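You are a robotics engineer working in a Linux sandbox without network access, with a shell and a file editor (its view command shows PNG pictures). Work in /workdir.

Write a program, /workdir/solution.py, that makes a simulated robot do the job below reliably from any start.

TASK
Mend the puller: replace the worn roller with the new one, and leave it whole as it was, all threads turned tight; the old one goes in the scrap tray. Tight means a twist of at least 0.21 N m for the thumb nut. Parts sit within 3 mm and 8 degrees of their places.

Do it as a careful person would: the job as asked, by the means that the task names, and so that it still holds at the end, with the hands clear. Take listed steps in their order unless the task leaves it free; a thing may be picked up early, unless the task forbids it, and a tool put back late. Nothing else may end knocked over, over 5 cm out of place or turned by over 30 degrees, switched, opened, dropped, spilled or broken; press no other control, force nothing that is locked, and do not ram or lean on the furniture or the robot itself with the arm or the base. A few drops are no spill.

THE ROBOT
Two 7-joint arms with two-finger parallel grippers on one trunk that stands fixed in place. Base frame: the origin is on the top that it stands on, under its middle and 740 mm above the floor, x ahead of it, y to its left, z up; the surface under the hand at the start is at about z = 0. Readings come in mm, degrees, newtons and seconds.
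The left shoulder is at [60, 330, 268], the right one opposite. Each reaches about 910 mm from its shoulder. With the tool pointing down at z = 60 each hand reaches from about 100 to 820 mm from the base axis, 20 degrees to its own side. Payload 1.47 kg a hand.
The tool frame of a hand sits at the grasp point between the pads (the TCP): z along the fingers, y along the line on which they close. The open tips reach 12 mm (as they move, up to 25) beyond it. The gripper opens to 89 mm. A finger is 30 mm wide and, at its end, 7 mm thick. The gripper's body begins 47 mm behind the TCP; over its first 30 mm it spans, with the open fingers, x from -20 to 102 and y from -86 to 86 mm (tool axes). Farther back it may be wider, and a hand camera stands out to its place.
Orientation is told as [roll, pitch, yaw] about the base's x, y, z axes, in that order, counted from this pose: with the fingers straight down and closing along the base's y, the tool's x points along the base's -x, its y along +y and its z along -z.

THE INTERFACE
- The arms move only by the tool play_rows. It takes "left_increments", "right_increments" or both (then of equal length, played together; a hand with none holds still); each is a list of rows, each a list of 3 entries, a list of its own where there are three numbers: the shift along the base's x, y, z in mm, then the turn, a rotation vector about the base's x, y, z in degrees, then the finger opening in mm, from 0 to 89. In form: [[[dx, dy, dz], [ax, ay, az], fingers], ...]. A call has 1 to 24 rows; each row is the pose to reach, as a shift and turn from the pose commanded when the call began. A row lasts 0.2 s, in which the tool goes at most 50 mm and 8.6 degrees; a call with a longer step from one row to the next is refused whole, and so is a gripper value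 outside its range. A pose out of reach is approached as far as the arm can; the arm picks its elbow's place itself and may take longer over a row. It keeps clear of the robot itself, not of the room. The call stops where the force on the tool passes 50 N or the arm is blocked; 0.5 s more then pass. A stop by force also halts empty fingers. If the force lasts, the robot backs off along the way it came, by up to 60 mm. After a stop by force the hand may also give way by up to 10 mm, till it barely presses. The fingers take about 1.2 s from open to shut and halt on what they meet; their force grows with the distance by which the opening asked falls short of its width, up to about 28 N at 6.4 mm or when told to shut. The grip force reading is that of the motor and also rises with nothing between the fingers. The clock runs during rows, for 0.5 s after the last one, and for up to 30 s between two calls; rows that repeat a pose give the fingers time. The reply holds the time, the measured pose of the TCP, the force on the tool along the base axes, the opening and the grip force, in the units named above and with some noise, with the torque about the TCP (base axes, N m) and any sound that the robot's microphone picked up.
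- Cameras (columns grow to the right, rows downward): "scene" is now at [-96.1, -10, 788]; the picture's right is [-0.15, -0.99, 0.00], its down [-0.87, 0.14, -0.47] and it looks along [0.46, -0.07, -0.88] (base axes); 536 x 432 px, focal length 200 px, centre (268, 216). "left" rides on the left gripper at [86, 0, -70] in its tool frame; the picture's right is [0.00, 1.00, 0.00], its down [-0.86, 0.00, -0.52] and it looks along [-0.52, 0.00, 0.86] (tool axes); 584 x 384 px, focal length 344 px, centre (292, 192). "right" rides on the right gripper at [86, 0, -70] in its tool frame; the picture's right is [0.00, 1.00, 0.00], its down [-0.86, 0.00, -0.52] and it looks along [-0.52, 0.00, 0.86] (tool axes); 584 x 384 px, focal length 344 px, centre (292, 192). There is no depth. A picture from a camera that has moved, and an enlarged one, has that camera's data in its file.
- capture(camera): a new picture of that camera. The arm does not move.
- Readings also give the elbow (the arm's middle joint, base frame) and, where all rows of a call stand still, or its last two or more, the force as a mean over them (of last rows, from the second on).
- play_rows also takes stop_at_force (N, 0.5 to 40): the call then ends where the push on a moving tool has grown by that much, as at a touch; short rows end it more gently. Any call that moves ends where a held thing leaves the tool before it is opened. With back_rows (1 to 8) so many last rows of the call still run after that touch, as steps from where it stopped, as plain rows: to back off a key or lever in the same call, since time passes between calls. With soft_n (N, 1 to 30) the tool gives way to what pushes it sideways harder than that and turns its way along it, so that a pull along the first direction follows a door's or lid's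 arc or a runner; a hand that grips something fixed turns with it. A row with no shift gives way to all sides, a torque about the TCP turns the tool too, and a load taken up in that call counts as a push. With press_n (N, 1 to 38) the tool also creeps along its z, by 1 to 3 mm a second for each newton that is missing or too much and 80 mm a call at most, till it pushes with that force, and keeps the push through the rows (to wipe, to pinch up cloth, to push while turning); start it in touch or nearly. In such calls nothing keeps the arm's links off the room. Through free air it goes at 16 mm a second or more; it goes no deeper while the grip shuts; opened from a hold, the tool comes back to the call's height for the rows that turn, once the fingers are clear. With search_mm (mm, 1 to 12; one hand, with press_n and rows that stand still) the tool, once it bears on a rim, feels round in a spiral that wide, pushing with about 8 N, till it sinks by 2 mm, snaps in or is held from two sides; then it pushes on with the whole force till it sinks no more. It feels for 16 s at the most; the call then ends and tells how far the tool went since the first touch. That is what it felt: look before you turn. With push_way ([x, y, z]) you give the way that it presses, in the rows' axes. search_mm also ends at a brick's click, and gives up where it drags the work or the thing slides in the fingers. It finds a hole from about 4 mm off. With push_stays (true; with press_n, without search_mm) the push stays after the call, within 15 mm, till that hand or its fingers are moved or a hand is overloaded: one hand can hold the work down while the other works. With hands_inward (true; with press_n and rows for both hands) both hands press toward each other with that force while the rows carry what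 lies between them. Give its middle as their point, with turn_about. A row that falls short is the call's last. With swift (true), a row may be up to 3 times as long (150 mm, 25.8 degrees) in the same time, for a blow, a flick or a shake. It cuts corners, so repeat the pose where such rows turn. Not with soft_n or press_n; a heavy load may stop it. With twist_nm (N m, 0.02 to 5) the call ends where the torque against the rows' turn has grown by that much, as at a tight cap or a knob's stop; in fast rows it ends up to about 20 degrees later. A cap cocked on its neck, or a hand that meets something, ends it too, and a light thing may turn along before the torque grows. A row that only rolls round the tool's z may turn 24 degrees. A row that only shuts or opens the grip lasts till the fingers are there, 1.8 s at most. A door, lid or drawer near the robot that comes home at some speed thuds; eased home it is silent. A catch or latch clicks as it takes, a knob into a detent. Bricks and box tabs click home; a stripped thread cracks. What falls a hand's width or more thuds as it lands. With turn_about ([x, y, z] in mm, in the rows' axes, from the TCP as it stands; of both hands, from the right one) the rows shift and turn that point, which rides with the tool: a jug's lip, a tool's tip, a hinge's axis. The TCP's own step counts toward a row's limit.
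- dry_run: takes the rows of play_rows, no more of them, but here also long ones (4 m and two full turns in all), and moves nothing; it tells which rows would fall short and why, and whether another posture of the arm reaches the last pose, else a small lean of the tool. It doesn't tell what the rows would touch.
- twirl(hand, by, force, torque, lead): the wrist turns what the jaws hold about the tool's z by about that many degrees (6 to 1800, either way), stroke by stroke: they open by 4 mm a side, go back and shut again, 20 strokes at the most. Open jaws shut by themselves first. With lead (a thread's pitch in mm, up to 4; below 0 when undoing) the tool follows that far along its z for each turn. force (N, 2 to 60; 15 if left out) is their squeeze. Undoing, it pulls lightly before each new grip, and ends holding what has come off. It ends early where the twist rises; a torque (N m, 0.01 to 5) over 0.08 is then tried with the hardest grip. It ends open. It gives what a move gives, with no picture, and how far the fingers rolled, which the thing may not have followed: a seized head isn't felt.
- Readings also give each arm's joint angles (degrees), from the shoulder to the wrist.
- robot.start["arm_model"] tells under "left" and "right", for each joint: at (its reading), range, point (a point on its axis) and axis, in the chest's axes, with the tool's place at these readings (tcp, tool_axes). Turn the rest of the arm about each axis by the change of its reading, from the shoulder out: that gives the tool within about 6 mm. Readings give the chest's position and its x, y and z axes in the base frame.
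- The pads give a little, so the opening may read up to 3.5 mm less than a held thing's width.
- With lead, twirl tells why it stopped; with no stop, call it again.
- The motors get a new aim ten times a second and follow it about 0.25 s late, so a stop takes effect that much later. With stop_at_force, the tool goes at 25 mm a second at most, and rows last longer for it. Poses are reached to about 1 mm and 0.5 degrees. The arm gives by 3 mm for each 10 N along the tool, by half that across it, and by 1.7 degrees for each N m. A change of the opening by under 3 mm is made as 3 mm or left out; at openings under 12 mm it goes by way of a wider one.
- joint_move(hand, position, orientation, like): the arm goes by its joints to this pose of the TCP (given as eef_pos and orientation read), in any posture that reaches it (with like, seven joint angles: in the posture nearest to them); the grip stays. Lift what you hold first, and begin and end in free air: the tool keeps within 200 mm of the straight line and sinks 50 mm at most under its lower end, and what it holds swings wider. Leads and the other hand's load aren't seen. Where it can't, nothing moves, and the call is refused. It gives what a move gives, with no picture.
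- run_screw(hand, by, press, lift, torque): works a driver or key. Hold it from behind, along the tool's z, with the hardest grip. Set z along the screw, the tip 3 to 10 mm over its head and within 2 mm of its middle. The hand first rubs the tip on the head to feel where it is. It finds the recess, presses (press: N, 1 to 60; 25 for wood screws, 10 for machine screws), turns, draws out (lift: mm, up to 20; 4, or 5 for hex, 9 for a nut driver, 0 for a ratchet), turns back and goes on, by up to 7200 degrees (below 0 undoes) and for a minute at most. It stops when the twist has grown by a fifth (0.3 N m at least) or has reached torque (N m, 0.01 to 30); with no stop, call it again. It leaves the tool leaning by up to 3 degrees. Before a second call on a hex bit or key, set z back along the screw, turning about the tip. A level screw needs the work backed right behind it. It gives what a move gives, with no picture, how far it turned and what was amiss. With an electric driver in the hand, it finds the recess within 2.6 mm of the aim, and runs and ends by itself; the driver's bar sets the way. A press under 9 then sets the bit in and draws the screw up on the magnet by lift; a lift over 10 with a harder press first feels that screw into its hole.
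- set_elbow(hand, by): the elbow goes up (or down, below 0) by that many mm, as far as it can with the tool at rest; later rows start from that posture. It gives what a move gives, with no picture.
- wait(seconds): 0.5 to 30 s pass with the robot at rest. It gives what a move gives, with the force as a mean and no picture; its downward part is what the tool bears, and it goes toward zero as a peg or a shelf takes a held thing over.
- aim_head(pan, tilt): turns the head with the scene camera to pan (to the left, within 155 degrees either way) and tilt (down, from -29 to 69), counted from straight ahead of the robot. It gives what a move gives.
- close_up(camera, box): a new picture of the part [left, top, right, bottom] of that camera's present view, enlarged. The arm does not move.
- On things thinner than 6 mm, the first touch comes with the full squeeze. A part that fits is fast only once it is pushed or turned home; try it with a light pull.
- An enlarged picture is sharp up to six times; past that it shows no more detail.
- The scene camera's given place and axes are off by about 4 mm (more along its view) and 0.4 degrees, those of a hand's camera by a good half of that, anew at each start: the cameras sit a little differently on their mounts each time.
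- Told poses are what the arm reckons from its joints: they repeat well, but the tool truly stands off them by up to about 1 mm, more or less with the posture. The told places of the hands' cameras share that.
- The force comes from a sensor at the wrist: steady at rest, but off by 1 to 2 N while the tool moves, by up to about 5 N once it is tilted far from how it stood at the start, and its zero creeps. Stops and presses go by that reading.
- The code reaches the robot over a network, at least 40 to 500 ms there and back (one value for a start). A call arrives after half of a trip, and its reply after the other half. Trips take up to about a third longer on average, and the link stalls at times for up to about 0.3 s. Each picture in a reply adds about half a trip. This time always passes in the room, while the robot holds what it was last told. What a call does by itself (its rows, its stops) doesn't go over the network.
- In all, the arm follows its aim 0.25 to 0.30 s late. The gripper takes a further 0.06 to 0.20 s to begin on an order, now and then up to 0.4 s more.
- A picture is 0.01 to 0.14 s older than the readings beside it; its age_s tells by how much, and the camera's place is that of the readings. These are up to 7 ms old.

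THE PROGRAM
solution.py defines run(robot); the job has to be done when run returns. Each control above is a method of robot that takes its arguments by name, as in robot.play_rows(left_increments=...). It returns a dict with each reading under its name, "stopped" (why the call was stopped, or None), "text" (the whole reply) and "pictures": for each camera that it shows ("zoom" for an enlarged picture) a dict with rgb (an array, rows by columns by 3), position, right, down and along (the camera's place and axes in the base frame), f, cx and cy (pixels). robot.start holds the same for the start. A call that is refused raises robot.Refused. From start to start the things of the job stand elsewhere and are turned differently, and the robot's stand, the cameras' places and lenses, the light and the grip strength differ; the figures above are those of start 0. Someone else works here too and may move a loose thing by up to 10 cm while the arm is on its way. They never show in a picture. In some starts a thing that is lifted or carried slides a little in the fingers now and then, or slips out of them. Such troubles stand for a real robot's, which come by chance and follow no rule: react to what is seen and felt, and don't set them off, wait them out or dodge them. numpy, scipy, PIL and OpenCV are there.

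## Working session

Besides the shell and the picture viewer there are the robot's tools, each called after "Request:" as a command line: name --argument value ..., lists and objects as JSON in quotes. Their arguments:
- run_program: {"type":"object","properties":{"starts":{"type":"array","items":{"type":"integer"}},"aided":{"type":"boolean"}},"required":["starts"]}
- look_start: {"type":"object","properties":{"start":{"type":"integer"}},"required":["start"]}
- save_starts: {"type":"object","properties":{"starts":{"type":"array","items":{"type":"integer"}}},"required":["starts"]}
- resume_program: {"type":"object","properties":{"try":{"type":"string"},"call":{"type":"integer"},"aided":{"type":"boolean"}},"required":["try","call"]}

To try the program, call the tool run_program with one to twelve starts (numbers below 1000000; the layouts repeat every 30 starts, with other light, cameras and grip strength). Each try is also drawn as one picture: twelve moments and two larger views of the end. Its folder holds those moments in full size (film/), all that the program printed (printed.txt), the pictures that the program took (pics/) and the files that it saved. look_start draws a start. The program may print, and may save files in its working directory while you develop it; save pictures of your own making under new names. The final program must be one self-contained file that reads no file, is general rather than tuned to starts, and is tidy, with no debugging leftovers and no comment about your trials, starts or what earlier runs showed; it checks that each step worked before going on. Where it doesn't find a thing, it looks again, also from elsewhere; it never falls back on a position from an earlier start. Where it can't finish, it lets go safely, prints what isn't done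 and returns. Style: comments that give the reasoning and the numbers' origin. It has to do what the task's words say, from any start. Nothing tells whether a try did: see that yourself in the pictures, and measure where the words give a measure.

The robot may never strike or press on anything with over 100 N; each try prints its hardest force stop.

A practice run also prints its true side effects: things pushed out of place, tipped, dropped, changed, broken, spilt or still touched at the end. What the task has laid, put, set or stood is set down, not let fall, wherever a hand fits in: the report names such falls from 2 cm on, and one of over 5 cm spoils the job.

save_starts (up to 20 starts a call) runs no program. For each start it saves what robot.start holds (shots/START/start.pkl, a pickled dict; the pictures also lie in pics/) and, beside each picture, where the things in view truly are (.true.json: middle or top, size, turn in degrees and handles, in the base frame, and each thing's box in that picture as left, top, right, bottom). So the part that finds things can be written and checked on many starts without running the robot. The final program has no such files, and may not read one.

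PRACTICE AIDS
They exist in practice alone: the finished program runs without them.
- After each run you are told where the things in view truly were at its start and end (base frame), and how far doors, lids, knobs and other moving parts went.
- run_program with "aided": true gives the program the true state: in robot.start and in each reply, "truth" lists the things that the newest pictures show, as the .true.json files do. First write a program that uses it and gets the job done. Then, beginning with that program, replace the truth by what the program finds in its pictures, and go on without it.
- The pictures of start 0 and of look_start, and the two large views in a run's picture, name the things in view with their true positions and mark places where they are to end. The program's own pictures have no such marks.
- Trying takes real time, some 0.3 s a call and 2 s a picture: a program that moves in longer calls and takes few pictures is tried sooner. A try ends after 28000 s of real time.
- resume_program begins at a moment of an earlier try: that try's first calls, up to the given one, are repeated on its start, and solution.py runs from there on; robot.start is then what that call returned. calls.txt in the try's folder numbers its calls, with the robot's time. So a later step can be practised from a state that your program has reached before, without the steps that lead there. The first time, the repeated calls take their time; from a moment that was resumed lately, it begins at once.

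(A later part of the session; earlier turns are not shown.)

```bash
cd /workdir && cat src/d_vision.py
```

```text
# ------------------------------------------------------------------------------ seeing

# Hue from and to (degrees) and least saturation; the bench's saturation stays under 0.25.
COLOURS = {"blue": (195, 235, 0.40), "brass": (32, 66, 0.40), "red": (-15, 24, 0.33)}
# How far a fit may leave its guess (standard deviations of shift and turn); 0 holds it fixed.
STANDING = np.array([20, 20, 0, 0, 0, 20.0])
IN_FINGERS = np.array([3, 1, 5, 0, 0, 10.0])
ON_PINS = np.array([0.3, 0.3, 5, 0, 0, 10.0])
SEEN = 0.7      # share of the outline met: 0.8 or more by a true part, under 0.6 by other things
BENCH = np.array([[-100, -600], [780, 600]])            # the corners of what the arms reach
MOUNT_ERROR = np.array([3, 3, 3, 0.3, 0.3, 0.3])        # as told for the hand cameras
# A hand camera's told place and axes in the hand's frame.
CAMERA = Pose(np.array([-86, 0, 70.4]), Rotation.from_euler("xz", [148.85, 90], degrees=True))


class View:
    """A picture and its camera; mount corrects the camera by a shift and turn in its own axes."""

    def __init__(self, picture, mount=np.zeros(6)):
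        self.picture, self.mount = picture, mount
        self.rgb = np.ascontiguousarray(picture["rgb"], np.uint8)
        axes = np.array([picture[key] for key in ("right", "down", "along")], float)
        self.eye = np.array(picture["position"], float) + mount[:3] @ axes
        self.axes = Rotation.from_rotvec(mount[3:], degrees=True).as_matrix() @ axes
        self.f = picture["f"]
        self.centre = np.array([picture["cx"], picture["cy"]]) - 0.5    # pixel middles are whole
        self.size = np.array(self.rgb.shape[1::-1])

    @property
    def hand(self):
        """The pose of the hand that carries this camera. Unlike the arm's reading, which strays
        by up to 1.5 mm with the posture, it is rigid with the picture."""
        axes = np.array([self.picture[key] for key in ("right", "down", "along")], float)
        told = Pose(np.array(self.picture["position"], float), Rotation.from_matrix(axes.T))
        return told * CAMERA.inverse()

    def project(self, points):
        local = (np.asarray(points, float) - self.eye) @ self.axes.T
        return local[..., :2] / np.maximum(local[..., 2:], 1.0) * self.f + self.centre

    def at_height(self, pixel, z):
        ray = np.append((np.asarray(pixel) - self.centre) / self.f, 1.0) @ self.axes
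        return self.eye + ray * (z - self.eye[2]) / min(ray[2], -1e-3)

    def scale(self, points):
        """Pixels to the millimetre at these points."""
        return self.f / np.maximum((points - self.eye) @ self.axes[2], 1.0)

    def shows(self, pixels):
        return np.all((pixels > 2) & (pixels < self.size - 3), axis=-1)

    def sample(self, pixels, blur=0.7):
        image = cv2.GaussianBlur(self.rgb.astype(np.float32), (0, 0), blur)
        return cv2.remap(image, pixels.astype(np.float32), None, cv2.INTER_LINEAR,
                         borderMode=cv2.BORDER_REPLICATE)

    def mask(self, colour):
        low, high, saturation = COLOURS[colour]
        h, s, v = cv2.split(cv2.cvtColor(self.rgb.astype(np.float32) / 255, cv2.COLOR_RGB2HSV))
        return ((h - low) % 360 < high - low) & (s > saturation) & (v > 0.13)

    def cover(self, points):
        """The pixels inside the hull of these points."""
        inside = np.zeros(self.rgb.shape[:2], np.uint8)
        pixels = np.clip(self.project(points), -5000, 5000).astype(np.int32)
        return cv2.fillConvexPoly(inside, cv2.convexHull(pixels), 1) > 0

    def share(self, shape, pose, margin=0):
        """How much of the part's silhouette has its colour, less how much of the margin has."""
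        mask, inside = self.mask(shape.colour), self.cover(pose.place(shape.body))
        side = 2 * int(margin * self.scale(pose.at)) + 1
        around = (cv2.dilate(inside.astype(np.uint8), np.ones((side, side))) > 0) & ~inside
        return (mask[inside].sum() - 2 * mask[around].sum()) / max(inside.sum(), 1)

    def hits(self, mask, points):
        """Whether each point is seen within the mask."""
        pixels = self.project(points)
        u, v = np.clip(np.round(pixels).astype(int), 0, self.size - 1).T
        return mask[v, u] & self.shows(pixels)

    def apart(self, a, b):
        """How far apart two points seem, in mm at the first."""
        return np.linalg.norm(self.project(a) - self.project(b)) / self.scale(a)


def find_edges(view, outline, pose, reach):
    """Looks across each edge sample, up to reach mm, for the picture's nearest strong edge.

    Gives the edges' pixels, the directions of search and whether an edge was found.
    """
    points = pose.place(outline[:, :3])
    pixels = view.project(points)
    along = view.project(points + 0.1 * pose.turn.apply(outline[:, 3:])) - pixels
    along /= np.linalg.norm(along, axis=1, keepdims=True) + 1e-9
    across = along[:, ::-1] * [1, -1]
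    span = np.maximum(reach * view.scale(points), 2.0)
    ticks = np.linspace(-1, 1, 41)
    path = pixels[:, None] + (span[:, None] * ticks)[..., None] * across[:, None]
    blur = max(0.7, np.median(span) / 12)
    profile = view.sample(path, blur)
    slope = np.linalg.norm(profile[:, 2:] - profile[:, :-2], axis=2) * 10 / span[:, None]
    peak = (slope[:, 1:-1] >= slope[:, :-2]) & (slope[:, 1:-1] > slope[:, 2:])
    # The root keeps a faint edge in the right place ahead of a strong one farther off.
    best = np.argmax(peak * np.sqrt(slope[:, 1:-1]) * np.exp(-1.5 * ticks[2:-2] ** 2), axis=1)
    rows = np.arange(len(best))
    before, top, after = (slope[rows, best + k] for k in range(3))
    between = np.clip(0.5 * (after - before) / np.maximum(2 * top - before - after, 1e-6), -1, 1)
    offset = span * (ticks[best + 2] + between / 20)
    pixels += offset[:, None] * across
    # An edge of something else runs askew, so the picture changes along the outline as well.
    ends = view.sample(pixels[:, None] + [[-0.5], [0.5]] * along[:, None], blur)
    askew = np.linalg.norm(ends[:, 1] - ends[:, 0], axis=1) > 0.5 * top
    found = peak[rows, best] & (top > 3.0) & ~askew         # grain gives slopes up to 2
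    return pixels, across, found & view.shows(pixels)


def fit(views, shape, guess, freedom, mount_freedom=np.zeros(6), reaches=(3, 2, 1.2, 0.8, 0.8)):
    """Moves the part (and, if let, the camera's mount) till its outline lies on the edges seen.

    Gives the pose, the mount and the share of the outline in view that met an edge.
    """
    sigma = np.r_[freedom, mount_freedom]
    free = np.flatnonzero(sigma)
    state = np.zeros(12)

    def scene(state):
        return (guess * ORIGIN.nudged(state[:6]),
                [View(view.picture, view.mount + state[6:]) for view in views])

    def misfit(state):
        pose, moved = scene(state)
        return np.concatenate([
            ((view.project(pose.place(outline[:, :3])) - pixels) * across).sum(1)
            for view, outline, (pixels, across, _) in zip(moved, outlines, edges)])

    for reach in reaches:
        pose, moved = scene(state)
        outlines = [shape.outline(pose.inverse().place(view.eye)) for view in moved]
        edges = [find_edges(view, outline, pose, reach) for view, outline in zip(moved, outlines)]
        found = np.concatenate([edge[2] for edge in edges])
        slack = np.concatenate([
            np.maximum(0.25 * reach * view.scale(pose.place(outline[:, :3])), 0.5)
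            for view, outline in zip(moved, outlines)])
        for _ in range(3):
            miss = misfit(state) / slack
            slopes = np.stack([(misfit(state + 0.01 * np.eye(12)[k]) / slack - miss) / 0.01
                               for k in free], 1)
            weight = found / (1 + miss ** 2) ** 2       # stray edges count for little
            normal = (slopes.T * weight) @ slopes + np.diag(sigma[free] ** -2.0)
            state[free] -= np.linalg.solve(normal, slopes.T @ (weight * miss)
                                           + state[free] / sigma[free] ** 2)
    pose, moved = scene(state)
    shown = np.concatenate([view.shows(edge[0]) for view, edge in zip(moved, edges)])
    met = found & (np.abs(misfit(state)) < 2 * slack)
    # A part that is mostly out of the picture must not pass on the rest.
    return pose, moved[0].mount, met.sum() / max(shown.sum(), 0.6 * len(shown))


def fit_height(view, shape, guess, rises, freedom):
    """The pose of a part that may be higher than guessed by any of the rises; None if not seen."""
    fits = [fit([view], shape.top, guess.raised(rise), freedom) for rise in rises]
    pose, _, quality = max(fits, key=lambda result: result[2])
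    return pose if quality > SEEN else None


def propose(view, shape, near, reach, count=6):
    """Likely poses of a part whose face lies in the plane of near, within reach of it.

    The picture is redrawn square-on to that plane, where the outline has one size throughout,
    and the directions of its edges are matched; glare and colour cast leave those alone. Edges
    next to the part's colour count most.
    """
    step = max(shape.radius / 50, reach / 150, 0.7)
    eye = near.inverse().place(view.eye)
    templates = []
    for yaw in np.arange(0, shape.symmetry or 1, np.degrees(2.5 * step / shape.radius)):
        outline = shape.outline(spin(-yaw).apply(eye))
        # Edges off the plane are drawn where the camera sees them against it.
        starts, ends = (spin(yaw).apply(outline[:, :3] + k * outline[:, 3:]) - eye
                        for k in (0, 0.1))
        starts, ends = (eye[:2] - p[:, :2] * eye[2] / p[:, 2:] for p in (starts, ends))
        along = (ends - starts) @ [1, 1j]
        wanted = -along ** 2 / np.abs(along) / np.abs(along).sum()  # each counts by its length
        templates.append((yaw, np.round(starts / step).astype(int), wanted))
    rim = max(np.abs(cells).max() for _, cells, _ in templates)
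    half = int(reach / step) + rim
    x, y = np.meshgrid(*[np.arange(-half, half + 1) * step] * 2)
    points = near.place(np.c_[x.ravel(), y.ravel(), np.zeros(x.size)])
    pixels = view.project(points).reshape(*x.shape, 2)
    coloured = view.hits(view.mask(shape.colour), points).reshape(x.shape)
    weight = np.where(cv2.dilate(coloured.astype(np.uint8), np.ones((7, 7))), 1, 0.4)
    image = view.sample(pixels, max(0.7, 0.5 * step * view.scale(near.at)))
    slope = (cv2.Sobel(image, -1, 1, 0) + 1j * cv2.Sobel(image, -1, 0, 1)) / 8
    doubled = (slope ** 2).sum(2)       # the doubled angle is the same for both signs of an edge
    doubled *= weight * view.shows(pixels) / (np.abs(doubled) + 6.0 ** 2)
    directions = cv2.GaussianBlur(np.dstack([doubled.real, doubled.imag]).astype(np.float32),
                                  (0, 0), 0.8)
    scores = []
    for _, cells, wanted in templates:
        template = np.zeros((2 * rim + 1, 2 * rim + 1, 2), np.float32)
        np.add.at(template, (cells[:, 1] + rim, cells[:, 0] + rim), np.c_[wanted.real, wanted.imag])
        scores.append(cv2.matchTemplate(directions, template, cv2.TM_CCORR))
    score, turn = np.max(scores, 0), np.argmax(scores, 0)
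    poses = []
    for _ in range(count):
        v, u = np.unravel_index(np.argmax(score), score.shape)
        place = (np.array([u, v]) - (half - rim)) * step
        poses.append(near * Pose.level(*place, 0, templates[turn[v, u]][0]))
        cv2.circle(score, (int(u), int(v)), int(10 / step) + 1, -1, -1)
    return poses


def recognise(view, forms, near, reach, accept):
    """The part's form and pose, or None; near is a pose of the first form.

    A nut's forms share many edges. The true one meets most of them and holds its colour in.
    """
    found = []
    for form in forms:
        for guess in propose(view, form, near.raised(form.height - forms[0].height), reach):
            # Glare can bleach a top face, all but its rim; a curved side keeps most of its colour.
            if view.share(form, guess) > (0.2 if form.lies else 0.03):
                pose, _, quality = fit([view], form, guess, STANDING)
                if quality > SEEN and accept(view, form, pose):
                    met = (quality - 0.5) * len(form.outline(pose.inverse().place(view.eye)))
                    found.append((met / 50 + view.share(form, pose, 5), (form, pose)))
                    break
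    return max(found, key=lambda entry: entry[0])[1] if found else None


def carve(views, shape, near, others):
    """The heap near there that has the part's colour from all sides, and its pose; or None.

    The others are points round each known thing of a like colour, which is left out.
    """
    points = np.mgrid[-120:121:3, -120:121:3, 2:150:3].reshape(3, -1).T + near.at * [1, 1, 0]
    votes = 0
    for view in views:
        mask = cv2.morphologyEx(view.mask(shape.colour).astype(np.uint8), cv2.MORPH_CLOSE,
                                np.ones((7, 7))) > 0        # fills in bores and glints
        for other in others:
            mask &= ~view.cover(other)
        votes = votes + view.hits(mask, points)
    for needed in range(len(views), 1, -1):                 # the puller may hide it from one side
        cloud = points[votes >= needed]
        if len(cloud) * 3 ** 3 > 4000:                      # half a nut's volume
            cloud = cloud[np.linalg.norm(cloud - np.median(cloud, 0), axis=1) < shape.radius + 20]
            if len(cloud) * 3 ** 3 > 4000:
                middle = cloud.mean(0)
                x, y = np.linalg.eigh(np.cov(cloud[:, :2].T))[1][:, 1]      # its long way
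                pose = Pose.level(*middle, np.degrees(np.arctan2(y, x)))
                body = pose.inverse().place(cloud[::len(cloud) // 200 + 1])
                half = -body[:, 2].min()
                return Heap(shape.colour, None, body - half * UP, 180), pose.raised(half)
    return None


def patches(view, shape, top):
    """Places on the bench that show the part's colour, the likeliest in size first."""
    mask = cv2.dilate(view.mask(shape.colour).astype(np.uint8), np.ones((3, 3)))    # joins rims
    _, _, stats, middles = cv2.connectedComponentsWithStats(mask)
    found = []
    for area, middle in zip(stats[1:, cv2.CC_STAT_AREA], middles[1:]):
        at = view.at_height(middle, top - shape.height / 2)
        if area > 12 and BENCH[0, 0] < at[0] < BENCH[1, 0] and abs(at[1]) < BENCH[1, 1]:
            pose = Pose.level(at[0], at[1], top)
            ratio = area / max(view.cover(pose.place(shape.body)).sum(), 1)
            if 0.12 < ratio < 5:
                found.append((abs(np.log(ratio)), pose))
    return [pose for _, pose in sorted(found, key=lambda entry: entry[0])]


def redness(view, roller, depth):
    """How much is red of the roller's side that faces the camera, this far under its top."""
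    eye = roller.inverse().place(view.eye)
    facing = np.degrees(np.arctan2(eye[1], eye[0]))
    side = roller.place(arc(22, -depth, start=facing - 50, sweep=100)[:, :3])
    return view.hits(view.mask("red"), side).mean()


def find_leaflet(view):
    """The middle of the leaflet's foot, with y pointing behind it; None if there is none.

    Paper is warmer in tint than the bench. Drawn onto the bench's plane, the leaflet's patch
    has the foot as its nearest long side.
    """
    step = 3.0
    x, y = np.meshgrid(np.arange(0, 900, step), np.arange(-600, 600, step))
    image = view.sample(view.project(np.dstack([x, y, 0 * x]))) + 1
    bench = np.median(image[(x > 100) & (x < 450) & (np.abs(y) < 350)], 0)
    r, g, b = np.moveaxis(image / bench, 2, 0)
    paper = (r > 1.07 * g) & (g > 0.95) & (np.abs(b / g - 1) < 0.18)
    _, labels, stats, middles = cv2.connectedComponentsWithStats(paper.astype(np.uint8))
    area = stats[:, cv2.CC_STAT_AREA] * step ** 2 * (middles[:, 0] * step > 400)    # not an arm
    area[0] = 0
    if area.max() < 150 ** 2:
        return None
    inside = labels == np.argmax(area)
    hull = cv2.convexHull(np.c_[x[inside], y[inside]].astype(np.float32))
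    corners = cv2.approxPolyDP(hull, 12, True)[:, 0]
    sides = [(a, b) for a, b in zip(corners, np.roll(corners, -1, 0)) if gap(a, b) > 150]
    a, b = sorted(min(sides, key=lambda side: side[0][0] + side[1][0]), key=lambda p: -p[1])
    return Pose.level(*(a + b) / 2, 0, np.degrees(np.arctan2(*(b - a)[::-1])))
```

```bash
cd /workdir && cat src/e_arm.py
```

```text
# ------------------------------------------------------------------------------ moving

CLEAR = 122.0       # a carried part's underside passes 12 mm over the puller
HOVER = 180.0       # the TCP's height for a look round; the whole puller is then in the picture
PARKED = 330.0      # over the leaflet's top
TIPS = 25.0         # the fingers reach this far beyond the TCP
TOUCH = 4.0         # N; twice the force reading's error in motion
FIRM = 11.0         # N; more than a roller's friction on its hexagon, half of what the grip holds
GIVE = 0.15         # mm a newton, by which the arm yields across the tool


class Failure(Exception):
    """A step cannot be done."""


class Dropped(Exception):
    """The part that is the argument is not in the fingers, where it should be."""


@dataclass
class Grip:
    part: "Part"
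    form: Shape             # in which it is to be set down
    held: Pose              # the pose of that form in the hand's frame
    width: float            # between the fingers

    @property
    def opening(self):
        return min(self.width + 20, 89)


class Arm:
    """One arm. Rows count from the commanded pose, so that is kept here as the aim."""

    def __init__(self, robot, side):
        self.robot, self.side = robot, side
        self.sign = 1 if side == "left" else -1
        self.reply = robot.start
        self.shoulder = np.add(self.reply["chest position"],
                               self.reply["arm_model"][side]["point"][0])
        self.aim = self.pose
        self.opening = 89.0
        self.load = None            # the grip on what it holds
        self.parked = None          # the shoulder's swivel while it is parked
        self.mount = np.zeros(6)    # the camera's error

    def read(self, name):
        return np.array(self.reply[f"{self.side}_{name}"], float)

    @property
    def pose(self):
        return Pose(self.read("eef_pos"),
                    Rotation.from_euler("xyz", self.read("orientation"), degrees=True))

    def polar(self, at):
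        x, y = at[:2] - self.shoulder[:2]
        return np.hypot(x, y), np.degrees(np.arctan2(y, x))

    def wrist(self, pose):
        """The hand's yaw from the line out of the shoulder. The last joint is in the middle of
        its range at 180 and cannot pass through 0."""
        return (pose.yaw - self.polar(pose.at)[1]) % 360

    def hand_at(self, at, wrist):
        return Pose.level(*at, self.polar(at)[1] + wrist)

    def along(self, pose):
        """The hand's pose there with the fingers closing across its x, the easier way round."""
        hands = [Pose.level(*pose.at, pose.yaw + turn) for turn in (0, 180)]
        return min(hands, key=lambda hand: abs(self.wrist(hand) - 180))

    def route(self, start, goal):
        """Poses a row apart on a nearly straight line that keeps off the arm's own foot, turning
        the way that the wrist can. A load goes at 100 mm a second, so that it does not fly far
        if it slips."""
        def coordinates(pose, wrist):
            lean = (spin(-pose.yaw) * pose.turn).as_rotvec(degrees=True)
            return np.r_[pose.at, self.polar(pose.at)[1], wrist, lean]

        def trace(count):
            poses = []
            for *at, bearing, wrist, a, b, c in np.linspace(first, last, count + 1):
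                radius = max(gap(at, self.shoulder), nearest)
                x, y, _ = self.shoulder + spin(bearing).apply([radius, 0, 0])
                lean = ORIGIN.nudged([0, 0, 0, a, b, c])
                poses.append(Pose.level(x, y, at[2], bearing + wrist) * lean)
            return poses

        joint = 180 + self.sign * self.read("joint angles")[6]
        first = coordinates(start, joint + wrap(self.wrist(start) - joint))
        last = coordinates(goal, self.wrist(goal))
        nearest = min(gap(start.at, self.shoulder), gap(goal.at, self.shoulder), 300)
        trial = trace(20)
        strides = [a.inverse() * b for a, b in zip(trial, trial[1:])]
        rows = max(max(np.linalg.norm(stride.at) / (20 if self.load else 35),
                       np.degrees(stride.turn.magnitude()) / 7.5) for stride in strides)
        return trace(int(20 * rows) + 1)[1:]

    def steps(self, poses):
        """The poses as shifts and rotation vectors from the aim, running on past half a turn."""
        steps, last = [], np.zeros(3)
        for pose in poses:
            turn = (pose.turn * self.aim.turn.inv()).as_rotvec(degrees=True)
            if np.linalg.norm(turn - last) > 180:
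                turn *= 1 - 360 / np.linalg.norm(turn)
            steps.append(np.r_[pose.at - self.aim.at, turn])
            last = turn
        return steps

    def rows(self, steps):
        return {f"{self.side}_increments":
                [[step[:3].tolist(), step[3:].tolist(), float(self.opening)] for step in steps]}

    def play(self, steps, **options):
        """Plays the steps (shift and rotation vector each) and tells why they stopped, if so."""
        self.reply = self.robot.play_rows(**self.rows(steps), **options)
        self.aim, self.parked = self.aim.nudged(steps[-1]), None
        if self.reply["stopped"] or np.linalg.norm(self.aim.at - self.pose.at) > 5:
            self.aim = self.pose
        if self.load and not self.holds(self.load):
            part, self.load = self.load.part, None
            raise Dropped(part)
        return self.reply["stopped"]

    def holds(self, grip):
        return -6 < self.read("grip_width") - grip.width < 3    # the pads give up to 3.5 mm

    def reaches(self, goals):
        """Whether the arm can go through these poses in turn."""
        routes = [self.route(a, b) for a, b in zip([self.aim] + goals, goals)]
        stride = sum(map(len, routes)) // (24 - len(routes)) + 1
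        poses = [pose for route in routes for pose in route[::-stride][::-1]]
        try:
            return "fall short" not in self.robot.dry_run(**self.rows(self.steps(poses)))["text"]
        except self.robot.Refused:
            return False

    def go(self, *goals):
        """A move through free air."""
        for goal in goals:
            poses = self.route(self.aim, goal)
            for first in range(0, len(poses), 24):
                stopped = self.play(self.steps(poses[first:first + 24]))
                if stopped:
                    raise Failure(f"the {self.side} arm was {stopped}")
                miss = self.steps(poses[first:first + 24][-1:])[0] - self.steps([self.pose])[0]
                if np.linalg.norm(miss) > 5:
                    self.aim = self.pose
                    raise Failure(f"the {self.side} arm does not reach {goal.at.round()}")
            # Each move lands 0.3 mm off at random, so readings only nudge the aim.
            self.aim = self.aim.nudged(0.3 * self.steps([self.pose])[0])

    def rise(self, z=HOVER):
        """Goes straight up to that height, or as far as the arm reaches."""
        if self.aim.at[2] < z - 2:
            stopped = self.play(self.steps(self.route(self.aim, self.aim.at_height(z))))
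            if stopped:
                raise Failure(f"the {self.side} arm was {stopped}")

    def park(self, swivel=0.0):
        """Out to the side and out of the head camera's way.

        The upper arm stands upright there, so the first joint can turn on by the swivel while
        the third turns back. That swings the shoulder's housing away from the other arm's work.
        """
        out = spin(70 * self.sign).apply([440, 0, PARKED])
        place = self.hand_at(self.shoulder * [1, 1, 0] + out, 180)
        if self.parked is None:
            self.rise(PARKED)
            self.go(place)
        if self.parked != swivel:
            self.reply = self.robot.joint_move(
                hand=self.side, position=place.at.tolist(), orientation=[0, 0, place.yaw],
                like=[-70 - swivel, 0, swivel, 100, 0, 80, 0])
            self.aim, self.parked = place, swivel

    def feel(self, way, slow=0.0, force=TOUCH):
        """Moves by this shift, the last slow mm at 5 mm a second; tells whether it touched."""
        length = np.linalg.norm(way)
        fast = max(length - slow, 0)
        marks = np.r_[np.linspace(0, fast, int(np.ceil(fast / 45)) + 1)[1:],
                      np.linspace(fast, length, min(int(np.ceil(length - fast)), 18) + 1)[1:]]
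        steps = [np.r_[way * mark / length, 0, 0, 0] for mark in marks]
        return bool(steps and self.play(steps, stop_at_force=force))

    def give_way(self):
        """Follows a push from the side, such as a pin's on a part that slides along it."""
        self.play([np.r_[GIVE * self.read("contact_force")[:2], 0, 0, 0, 0]])

    def sink(self, goal, slow=0.0, beyond=0.0, way=-UP, force=TOUCH):
        """Goes along the way as far as the goal, and feels on for beyond mm; tells how far
        short of the goal the hand was held up.

        A stop may be only a chamfer pushing the part aside, so the hand gives way and goes on
        for as long as it gains.
        """
        left = (goal.at - self.pose.at) @ way
        while True:
            length = (goal.at - self.aim.at) @ way + beyond
            touched = self.feel(length * way, slow + beyond, force)
            before, left = left, (goal.at - self.pose.at) @ way
            if not touched or left < 1 or before - left < 0.7:
                return left
            self.give_way()

    def roll(self, angle, rise=0.0, **options):
        """Turns the hand about the vertical, at the 24 degrees a row that pure rolls may take."""
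        count = int(abs(angle) / 23.9) + 1
        return self.play([np.array([0, 0, rise, 0, 0, angle]) * (k + 1) / count
                          for k in range(count)], **options)

    def fingers(self, opening):
        self.load = None
        if opening != self.opening:
            self.opening = opening
            self.play([np.zeros(6)])

    def grip(self, grip):
        """Shuts the fingers; opens them again if they meet something else or nothing."""
        self.fingers(0.0)
        if isinstance(grip.form, Heap) and self.read("grip_width") > 7:     # the bridge is 10 thick
            grip.width = float(self.read("grip_width"))
        if self.holds(grip):
            self.load = grip
        else:
            self.fingers(grip.opening)
        return self.load is not None

    def let_go(self):
        self.fingers(self.load.opening)
        self.rise()

    def view(self):
        return View(self.robot.capture(camera=self.side)["pictures"][self.side], self.mount)


def enlarge(robot, camera, view, pose, radius):
    """A close-up of the part of the camera's whole view that shows this much round the pose."""
    pixels = view.project(pose.place(rectangle(2 * radius, 2 * radius)))
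    middle = (pixels.min(0) + pixels.max(0)) / 2
    half = view.size / 2 * np.clip((np.ptp(pixels, axis=0) / view.size).max(), 1 / 6, 1)
    middle = np.clip(middle, half, view.size - half)
    box = [int(round(value)) for value in (*(middle - half), *(middle + half))]
    return View(robot.close_up(camera=camera, box=box)["pictures"]["zoom"], view.mount)


def above(hand):
    """The hand drawn back along its fingers to the height for a look round."""
    return hand.back((HOVER - hand.at[2]) / hand.axis[2])


@functools.cache
def hand_points(opening):
    """Points that fill the finger tips, their links, the camera's bracket and the wrist."""
    boxes = [((-15, 15), opening / 2 + 12, (-TIPS, 5)), ((-20, 20), opening / 2 + 41, (5, 47)),
             ((-102, 20), 45, (47, 110)), ((-45, 45), 45, (110, 290))]
    return np.array([point for x, half, z in boxes for point in itertools.product(
        *[np.linspace(a, b, int((b - a) / 20) + 2) for a, b in (x, (-half, half), z)])])


def clearance(points, pillars):
    """The least distance between the points and the upright pillars (x, y, radius, top), up to
    100 mm; below zero where they meet."""
    near = pillars[np.all(np.abs(pillars[:, :2] - points[:, :2].mean(0))
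                          < np.ptp(points[:, :2], axis=0) + pillars[:, 2:3] + 100, axis=1)]
    x, y, z = points.T[..., None]
    beside = np.hypot(x - near[:, 0], y - near[:, 1]) - near[:, 2]
    return np.maximum(beside, z - near[:, 3]).min(initial=100)
```

```bash
cd /workdir && sed -n 1,330p src/f_job.py
```

```text
# ------------------------------------------------------------------------------ the job

TRIES = 6
STROKE, STROKE_FROM = 230.0, 65.0       # the wrist's sweep for a nut keeps 40 degrees off its stops
STROKE_RISE = PITCH * STROKE / 360
THREAD = 7.0                            # a nut rests this far over its seat where its thread starts
PIN_TOPS = {NUT: 108.0, BRIDGE: 108.0, ROLLER: 92.0}    # of the studs and the shaft
# The nuts need 0.21 N m. One that was turned to a reading of 0.3 holds 0.25, and the fingers
# slip from about 0.4 on; the second figure is for a weak grip.
TORQUES = (0.36, 0.36, 0.29, 0.29)
# What to try where a part is held up: its holes have 1 mm of play, the roller's hexagon 7 degrees.
SHIFTS = [np.r_[point, 0, 0, 0] for radius in (1, 2) for point in arc(radius, count=6)[:, :3]]
TWISTS = [np.r_[0, 0, 0, 0, 0, sign * angle] for angle in range(5, 31, 5) for sign in (1, -1)]


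@dataclass(eq=False)
class Part:
    name: str
    shape: Shape
    depth: float = 0        # of a grip's middle under the top face
    seat: Pose = None       # its place in the puller's frame
    scrap: bool = False     # then it need not be stood up if it has fallen over
    lift: float = 0         # how far over its seat it was last seen on its pins
    pose: Pose = None       # where it was last seen loose; None in the puller or in a hand
    form: Shape = None      # how it rests there

    def grasp(self, pose, form, turn=0.0, lean=0.0):
        """The hand's pose and the grip, with the hand turned and leant by so much on the part.

        The tips go 12 mm past the grip's middle, or till 2 mm over what the part rests on; a
        leaning pad, 30 mm wide, takes the part nearer to its low corner.
        """
        turned = pose.spun(turn)
        width = np.ptp(spin(-turn).apply(form.body)[:, 1])
        depth = self.depth if form is self.shape else form.height / 2
        middle = Pose(pose.back(-depth).at, turned.turn * pitch(lean))
        sine, _, cosine = pitch(lean).apply(UP)
        aside = 10 * sine
        room = form.height - depth - 2 - abs(sine) * (15 - abs(aside))
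        hand = middle * Pose.level(-aside, 0, TIPS - min(12, room / cosine))
        pose = form.turned_like(pose, turned)
        if isinstance(form, Heap):      # it is let go askew, which topples a bridge on its edge
            pose = Pose(pose.at, turned.turn * Rotation.from_euler("x", 25, degrees=True)
                        * spin(pose.yaw - turned.yaw))
        elif form is not self.shape and not self.scrap and lean <= 0 \
                and abs(wrap(pose.yaw - turned.yaw)) < 1:
            # From over its top end, the hand can give it a quarter turn towards upright.
            forms = FORMS[self.shape]
            form = forms[forms.index(form) - 1]
            pose = Pose(middle.at, turned.turn * pitch(-90)).back(form.height / 2)
        return hand, Grip(self, form, hand.inverse() * pose, width)


class Job:
    def __init__(self, robot):
        self.robot = robot
        self.arms = [Arm(robot, "left"), Arm(robot, "right")]
        self.main = None            # the arm on the tray's side works at the puller
        self.puller = self.leaflet = None
        self.head_mount = np.zeros(6)
        self.kept_free = []         # pillars that keep a place for the bridge
        self.nuts = [Part("thumb nut", NUT, 8, Pose.level(x, 0, NUT_TOP - BRIDGE_TOP))
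                     for x in (STUD_X, -STUD_X)]
        self.bridge = Part("bridge", BRIDGE, 5, ORIGIN)
        seat = Pose.level(SHAFT_X, 0, ROLLER_TOP - BRIDGE_TOP)
        self.worn = Part("worn roller", ROLLER, 20, seat, scrap=True)
        self.new = Part("new roller", ROLLER, 20, seat)
        self.tray = Part("scrap tray", TRAY)
        self.parts = self.nuts + [self.bridge, self.worn, self.new, self.tray]

    # ---- finding things

    def overview(self):
        """The head camera's whole view and a close-up of the bench, with the arms out of it."""
        for arm in self.arms:
            arm.park(arm.parked or 0)
        self.robot.aim_head(pan=0, tilt=62)     # looks at the middle of the bench
        whole = View(self.robot.capture(camera="scene")["pictures"]["scene"], self.head_mount)
        return whole, enlarge(self.robot, "scene", whole, Pose.level(400, 0, 0), 430)

    def on_leaflet(self, at):
        """Whether a thing seen there would be only one of the leaflet's drawings."""
        if self.leaflet is None:
            return False
        along, behind, _ = self.leaflet.inverse().place(at)
        return behind > 10 and abs(along) < 210 + 0.25 * behind

    def others(self, part=None):
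        """Form and pose of each other part whose place is known, loose or in the puller."""
        return [(other.form, other.pose) if other.pose else (other.shape, self.puller * other.seat)
                for other in self.parts if other is not part and (other.pose or other.seat)]

    def could_be(self, part):
        """A test that tells this part from those that look like it."""
        twins = [pose.back(-form.height / 2).at for form, pose in self.others(part)
                 if form.colour == part.shape.colour and form is not TRAY]

        def accept(view, form, pose):
            middle = pose.back(-form.height / 2).at
            if self.on_leaflet(pose.at) or any(view.apart(middle, twin) < 18 for twin in twins):
                return False
            roller = pose * form.upright
            if part.shape is ROLLER and gap(roller.inverse().place(view.eye), ORIGIN.at) > 60:
                return (redness(view, roller, 30) < 0.5) == (part is self.worn)  # the black band
            return True
        return accept

    def sightings(self, shape, top):
        """A camera, its view and the places there that have the part's colour: first from the
        head, then from the hands, which go over the bench for what the head cannot see."""
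        whole, bench = self.overview()
        yield "scene", whole, patches(bench, shape, top) + patches(whole, shape, top)
        for y, x in itertools.product((-80, 80, -240, 240, -400, 400), (200, 340, 480)):
            arm = self.arms[0 if y > 100 else 1]
            hand = self.use(arm).hand_at(np.array([x, y, PARKED]), 180)
            arm.rise(PARKED)
            if arm.reaches([hand]):
                arm.go(hand)
                view = arm.view()
                yield arm.side, view, patches(view, shape, top)

    def spot(self, camera, view, places, forms, accept):
        """Looks closely at each of the places; gives the form and pose found, or None."""
        for near in places:
            if view.shows(view.project(near.at)):
                close = enlarge(self.robot, camera, view, near, forms[0].radius + 60)
                found = recognise(close, forms, near, 45, accept)
                if found:
                    return found
        return None

    def sift(self, places):
        """The first few places that are neither on the leaflet nor the same as an earlier one."""
        return [near for k, near in enumerate(places) if not self.on_leaflet(near.at)
                and all(gap(near.at, earlier.at) > 20 for earlier in places[:k])][:6]

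    def find_puller(self):
        for camera, view, places in self.sightings(PULLER, BRIDGE_TOP):
            found = self.spot(camera, view, self.sift(places), [PULLER], lambda *_: True)
            if found:
                return found[1]
        raise Failure("the puller is not to be found")

    def search(self, part, mistaken=()):
        """Finds a loose part anywhere on the bench but at the places that proved mistaken."""
        top, could_be = part.shape.height, self.could_be(part)
        # At the tray, which is yellow, a nut makes no patch of its own.
        round_tray = [self.tray.pose.at_height(top) * Pose.level(x, y, 0)
                      for x in (0, -80, 80) for y in (0, -70, 70)] if part.shape is NUT else []

        def accept(view, form, pose):
            return could_be(view, form, pose) and all(gap(pose.at, at) > 15 for at in mistaken)

        for camera, view, places in self.sightings(part.shape, top):
            places = self.sift(places)
            found = self.spot(camera, view, places + round_tray, FORMS[part.shape], accept) \
                or self.find_heap(part, view, places)
            if found:
                part.form, part.pose = found
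                return
        raise Failure(f"the {part.name} is not to be found")

    def find_heap(self, part, view, places):
        """Looks from three sides at each patch of the part's colour that no known thing makes."""
        if part is self.tray:
            return None
        # The worn roller's orange can pass for red or brass. Their places are good to 10 mm.
        alike = [pose.place(form.body + 10 * np.sign(form.body - form.body.mean(0)))
                 for form, pose in self.others(part)
                 if part.shape is not BRIDGE and form.colour in (part.shape.colour, "red")]
        for near in places:
            middle = near.back(-part.shape.height / 2).at[None]
            if not any(view.hits(view.cover(other), middle)[0] for other in alike):
                arm = min(self.arms, key=lambda arm: gap(arm.shoulder, near.at)
                          - 300 * (arm is self.main))
                views = []
                for wrist in (60, 180, 300):    # the camera stands 170 mm out, and looks back
                    hand = arm.hand_at(near.at_height(HOVER + 60).at, wrist) * Pose.level(-85, 0, 0)
                    way = self.way(arm, hand)
                    if arm.reaches(way):
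                        arm.go(*way)
                        views.append(arm.view())
                found = carve(views, part.shape, near, alike) if len(views) > 1 else None
                if found:
                    return found
        return None

    def look(self, arm, part, reach):
        """Finds a loose part anew with the hand camera, near where it was; tells whether it did."""
        view = arm.view()
        found = recognise(view, FORMS[part.shape], part.pose.at_height(part.shape.height), reach,
                          self.could_be(part))
        if found:
            part.form, pose = found
            if part.form is ROLLER:     # the bore's corners need more pixels
                close = enlarge(self.robot, arm.side, view, pose, 30)
                pose = fit([close], ROLLER.top, pose, STANDING)[0]
            part.pose = part.form.turned_like(pose, part.pose)
        return found is not None

    def height_on_pins(self, view, part):
        """How far the part stands over its seat in the puller; None if it is not there."""
        seat = self.puller * part.seat
        pose = fit_height(view, part.shape, seat, range(0, 25, 4), ON_PINS)
        if pose is None:
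            return None
        part.pose, part.lift = None, max(pose.at[2] - seat.at[2], 0)
        return part.lift

    def inspect(self, part):
        """Looks down at the part's seat, and tells its height there as above."""
        arm = self.main
        self.travel(arm, arm.along((self.puller * part.seat).at_height(HOVER)))
        return self.height_on_pins(arm.view(), part)

    def survey(self):
        """Finds everything roughly from the head, then the puller exactly from the hand."""
        whole, bench = self.overview()
        self.leaflet = find_leaflet(bench)
        self.puller = rough = self.find_puller()
        self.search(self.tray)
        self.search(self.new)
        self.main = min(self.arms, key=lambda arm: gap(arm.shoulder, self.tray.pose.at))
        self.calibrate(self.main)
        # The head camera is up to 12 mm off at the bench; the puller tells by how much.
        error = self.puller.at - rough.at
        self.head_mount[:3] += whole.axes @ error
        for pose in (self.leaflet, self.tray.pose, self.new.pose):
            if pose:
                pose.at = pose.at + error
        # The bridge needs the most room, so its place is chosen before the nuts take theirs.
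        _, grip = self.bridge.grasp(ORIGIN, BRIDGE)
        self.kept_free = BRIDGE.pillars(self.free_places(self.main, grip)[0] * grip.held)

    def calibrate(self, arm):
        """Fits the puller and the camera's mount together, from three sides.

        The mount's error turns with the hand and the puller does not, which tells them apart.
        The puller's x is made to point at the worn roller, the red one of the two.
        """
        middle = arm.along(self.puller.at_height(HOVER + 10))
        views, poses = [], []
        for turn in (-90, 0, 90):
            way = self.way(arm, middle.spun(turn))
            if arm.reaches(way):
                arm.go(*way)
                views.append(arm.view())
                pose = propose(views[-1], PULLER, self.puller, 30, 1)[0]
                poses.append(fit(views[-1:], PULLER, pose, STANDING)[0])
        if len(views) > 1:
            guess = Pose((poses[0].at + poses[-1].at) / 2, poses[0].turn)
            puller, mount, quality = fit(views, PULLER, guess, STANDING, MOUNT_ERROR,
                                         (6, 5, 4, 3, 2, 1.2, 0.8, 0.8))
        if len(views) < 2 or quality < 0.8:
            raise Failure("the puller cannot be measured")
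        arm.mount = mount
        self.puller = max((puller, puller.spun(180)), key=lambda end: sum(
            redness(view, end * self.worn.seat, depth) for view in views for depth in (5, 50)))

    # ---- room for the hand

    def use(self, arm):
        for other in self.arms:
            if other is not arm:
                other.park(100)
            elif arm.parked:
                arm.park(0)
        return arm

    def pillars(self, but=None):
        """What stands on the bench, as upright cylinders (x, y, radius, top)."""
        rows = [(0, 0, 70, 130)] + [(*arm.shoulder[:2], 70, 130) for arm in self.arms]
        # Along the puller: base plate and tabs, posts, knurled roller, gear and shaft.
        fixed = [(x, 44 if abs(x) < 90 else 18, 15) for x in range(-112, 113, 16)]
        fixed += [(x, 10, PIN_TOPS[NUT]) for x in (-STUD_X, STUD_X)]
        fixed += [(-SHAFT_X, 24, ROLLER_TOP), (SHAFT_X, 24, 24)]
        fixed += [(x, 8, PIN_TOPS[ROLLER]) for x in (-SHAFT_X, SHAFT_X)]
        rows += [(*self.puller.place([x, 0, 0])[:2], radius, top) for x, radius, top in fixed]
        if self.leaflet:    # 420 wide, 265 high, leaning back by 1 in 2; a brush can topple it
            rows += [(*self.leaflet.place([x, z / 2, 0])[:2], 25, z + 30)
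                     for x in range(-210, 211, 30) for z in range(0, 265, 43)]
        for form, pose in self.others(but):
            rows += form.pillars(pose)
        return np.array(rows, float)

    def way(self, arm, goal):
        """Up, across and down to the goal; no higher than the hand and its load need to pass."""
        points, load = hand_points(self.use(arm).opening), arm.load
        if load:
            points = np.vstack([points, load.held.place(load.form.body)])
        pillars = self.pillars(load and load.part)
        for z in np.arange(goal.at[2], max(PARKED, goal.at[2]) + 40, 20):
            start, end = arm.aim.at_height(max(arm.aim.at[2], z)), goal.at_height(z)
            if all(clearance(pose.place(points), pillars) > 0 for pose in arm.route(start, end)):
                break
        return [start] * bool(z > arm.aim.at[2] + 2) + [end] * bool(z > goal.at[2]) + [goal]

    def travel(self, arm, goal):
        arm.go(*self.way(arm, goal))

    def free_places(self, arm, grip):
        """Poses of the hand that set its load on open bench near the puller, the best first."""
        pillars, points = self.pillars(grip.part), hand_points(grip.opening)
        if self.bridge.pose is None and grip.part is not self.bridge and self.kept_free:
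            pillars = np.vstack([pillars, self.kept_free])
        # The hand cannot lie flatter than 65 degrees; the part settles the rest by itself.
        rest = Pose(grip.form.height * UP, pitch(min(0, 65 - grip.held.tilt)))
        hand = rest * grip.held.inverse()
        lowest = np.vstack([hand.place(points), rest.place(grip.form.body)])[:, 2].min()
        hand, footprint = hand.raised(-lowest), grip.form.body * [1, 1, 0]
        places = []
        for x, y in itertools.product(range(100, 500, 20), range(-480, 481, 20)):
            at = np.array([x, y, 0.0])
            # Within easy reach, out of the tray, and not so far back that the leaflet is between.
            if all(gap(at, other.shoulder) > 250 for other in self.arms) \
                    and all(gap(at, user.shoulder) < 640 for user in (arm, self.main)) \
                    and gap(at, self.puller.at) < 330 and gap(at, self.tray.pose.at) > 80 \
                    and not (self.leaflet and self.leaflet.inverse().place(at)[1] > -60):
                for wrist in range(90, 271, 18):
                    foot = arm.hand_at(at, wrist)
                    strain = max(abs(wrist - 180), abs(wrap(wrist + hand.yaw - 180)))
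                    berth = clearance(foot.place(footprint), pillars)
                    if berth > 8 and strain < 140:
                        score = min(berth, 40) - gap(at, self.puller.at) / 15 - strain / 20
                        places.append((score, foot * hand))
        places = [(score + min(2 * room, room / 2, 10), hand)
                  for score, hand in sorted(places, key=lambda place: -place[0])[:500]
                  for room in [clearance(hand.place(points), pillars)]]
```

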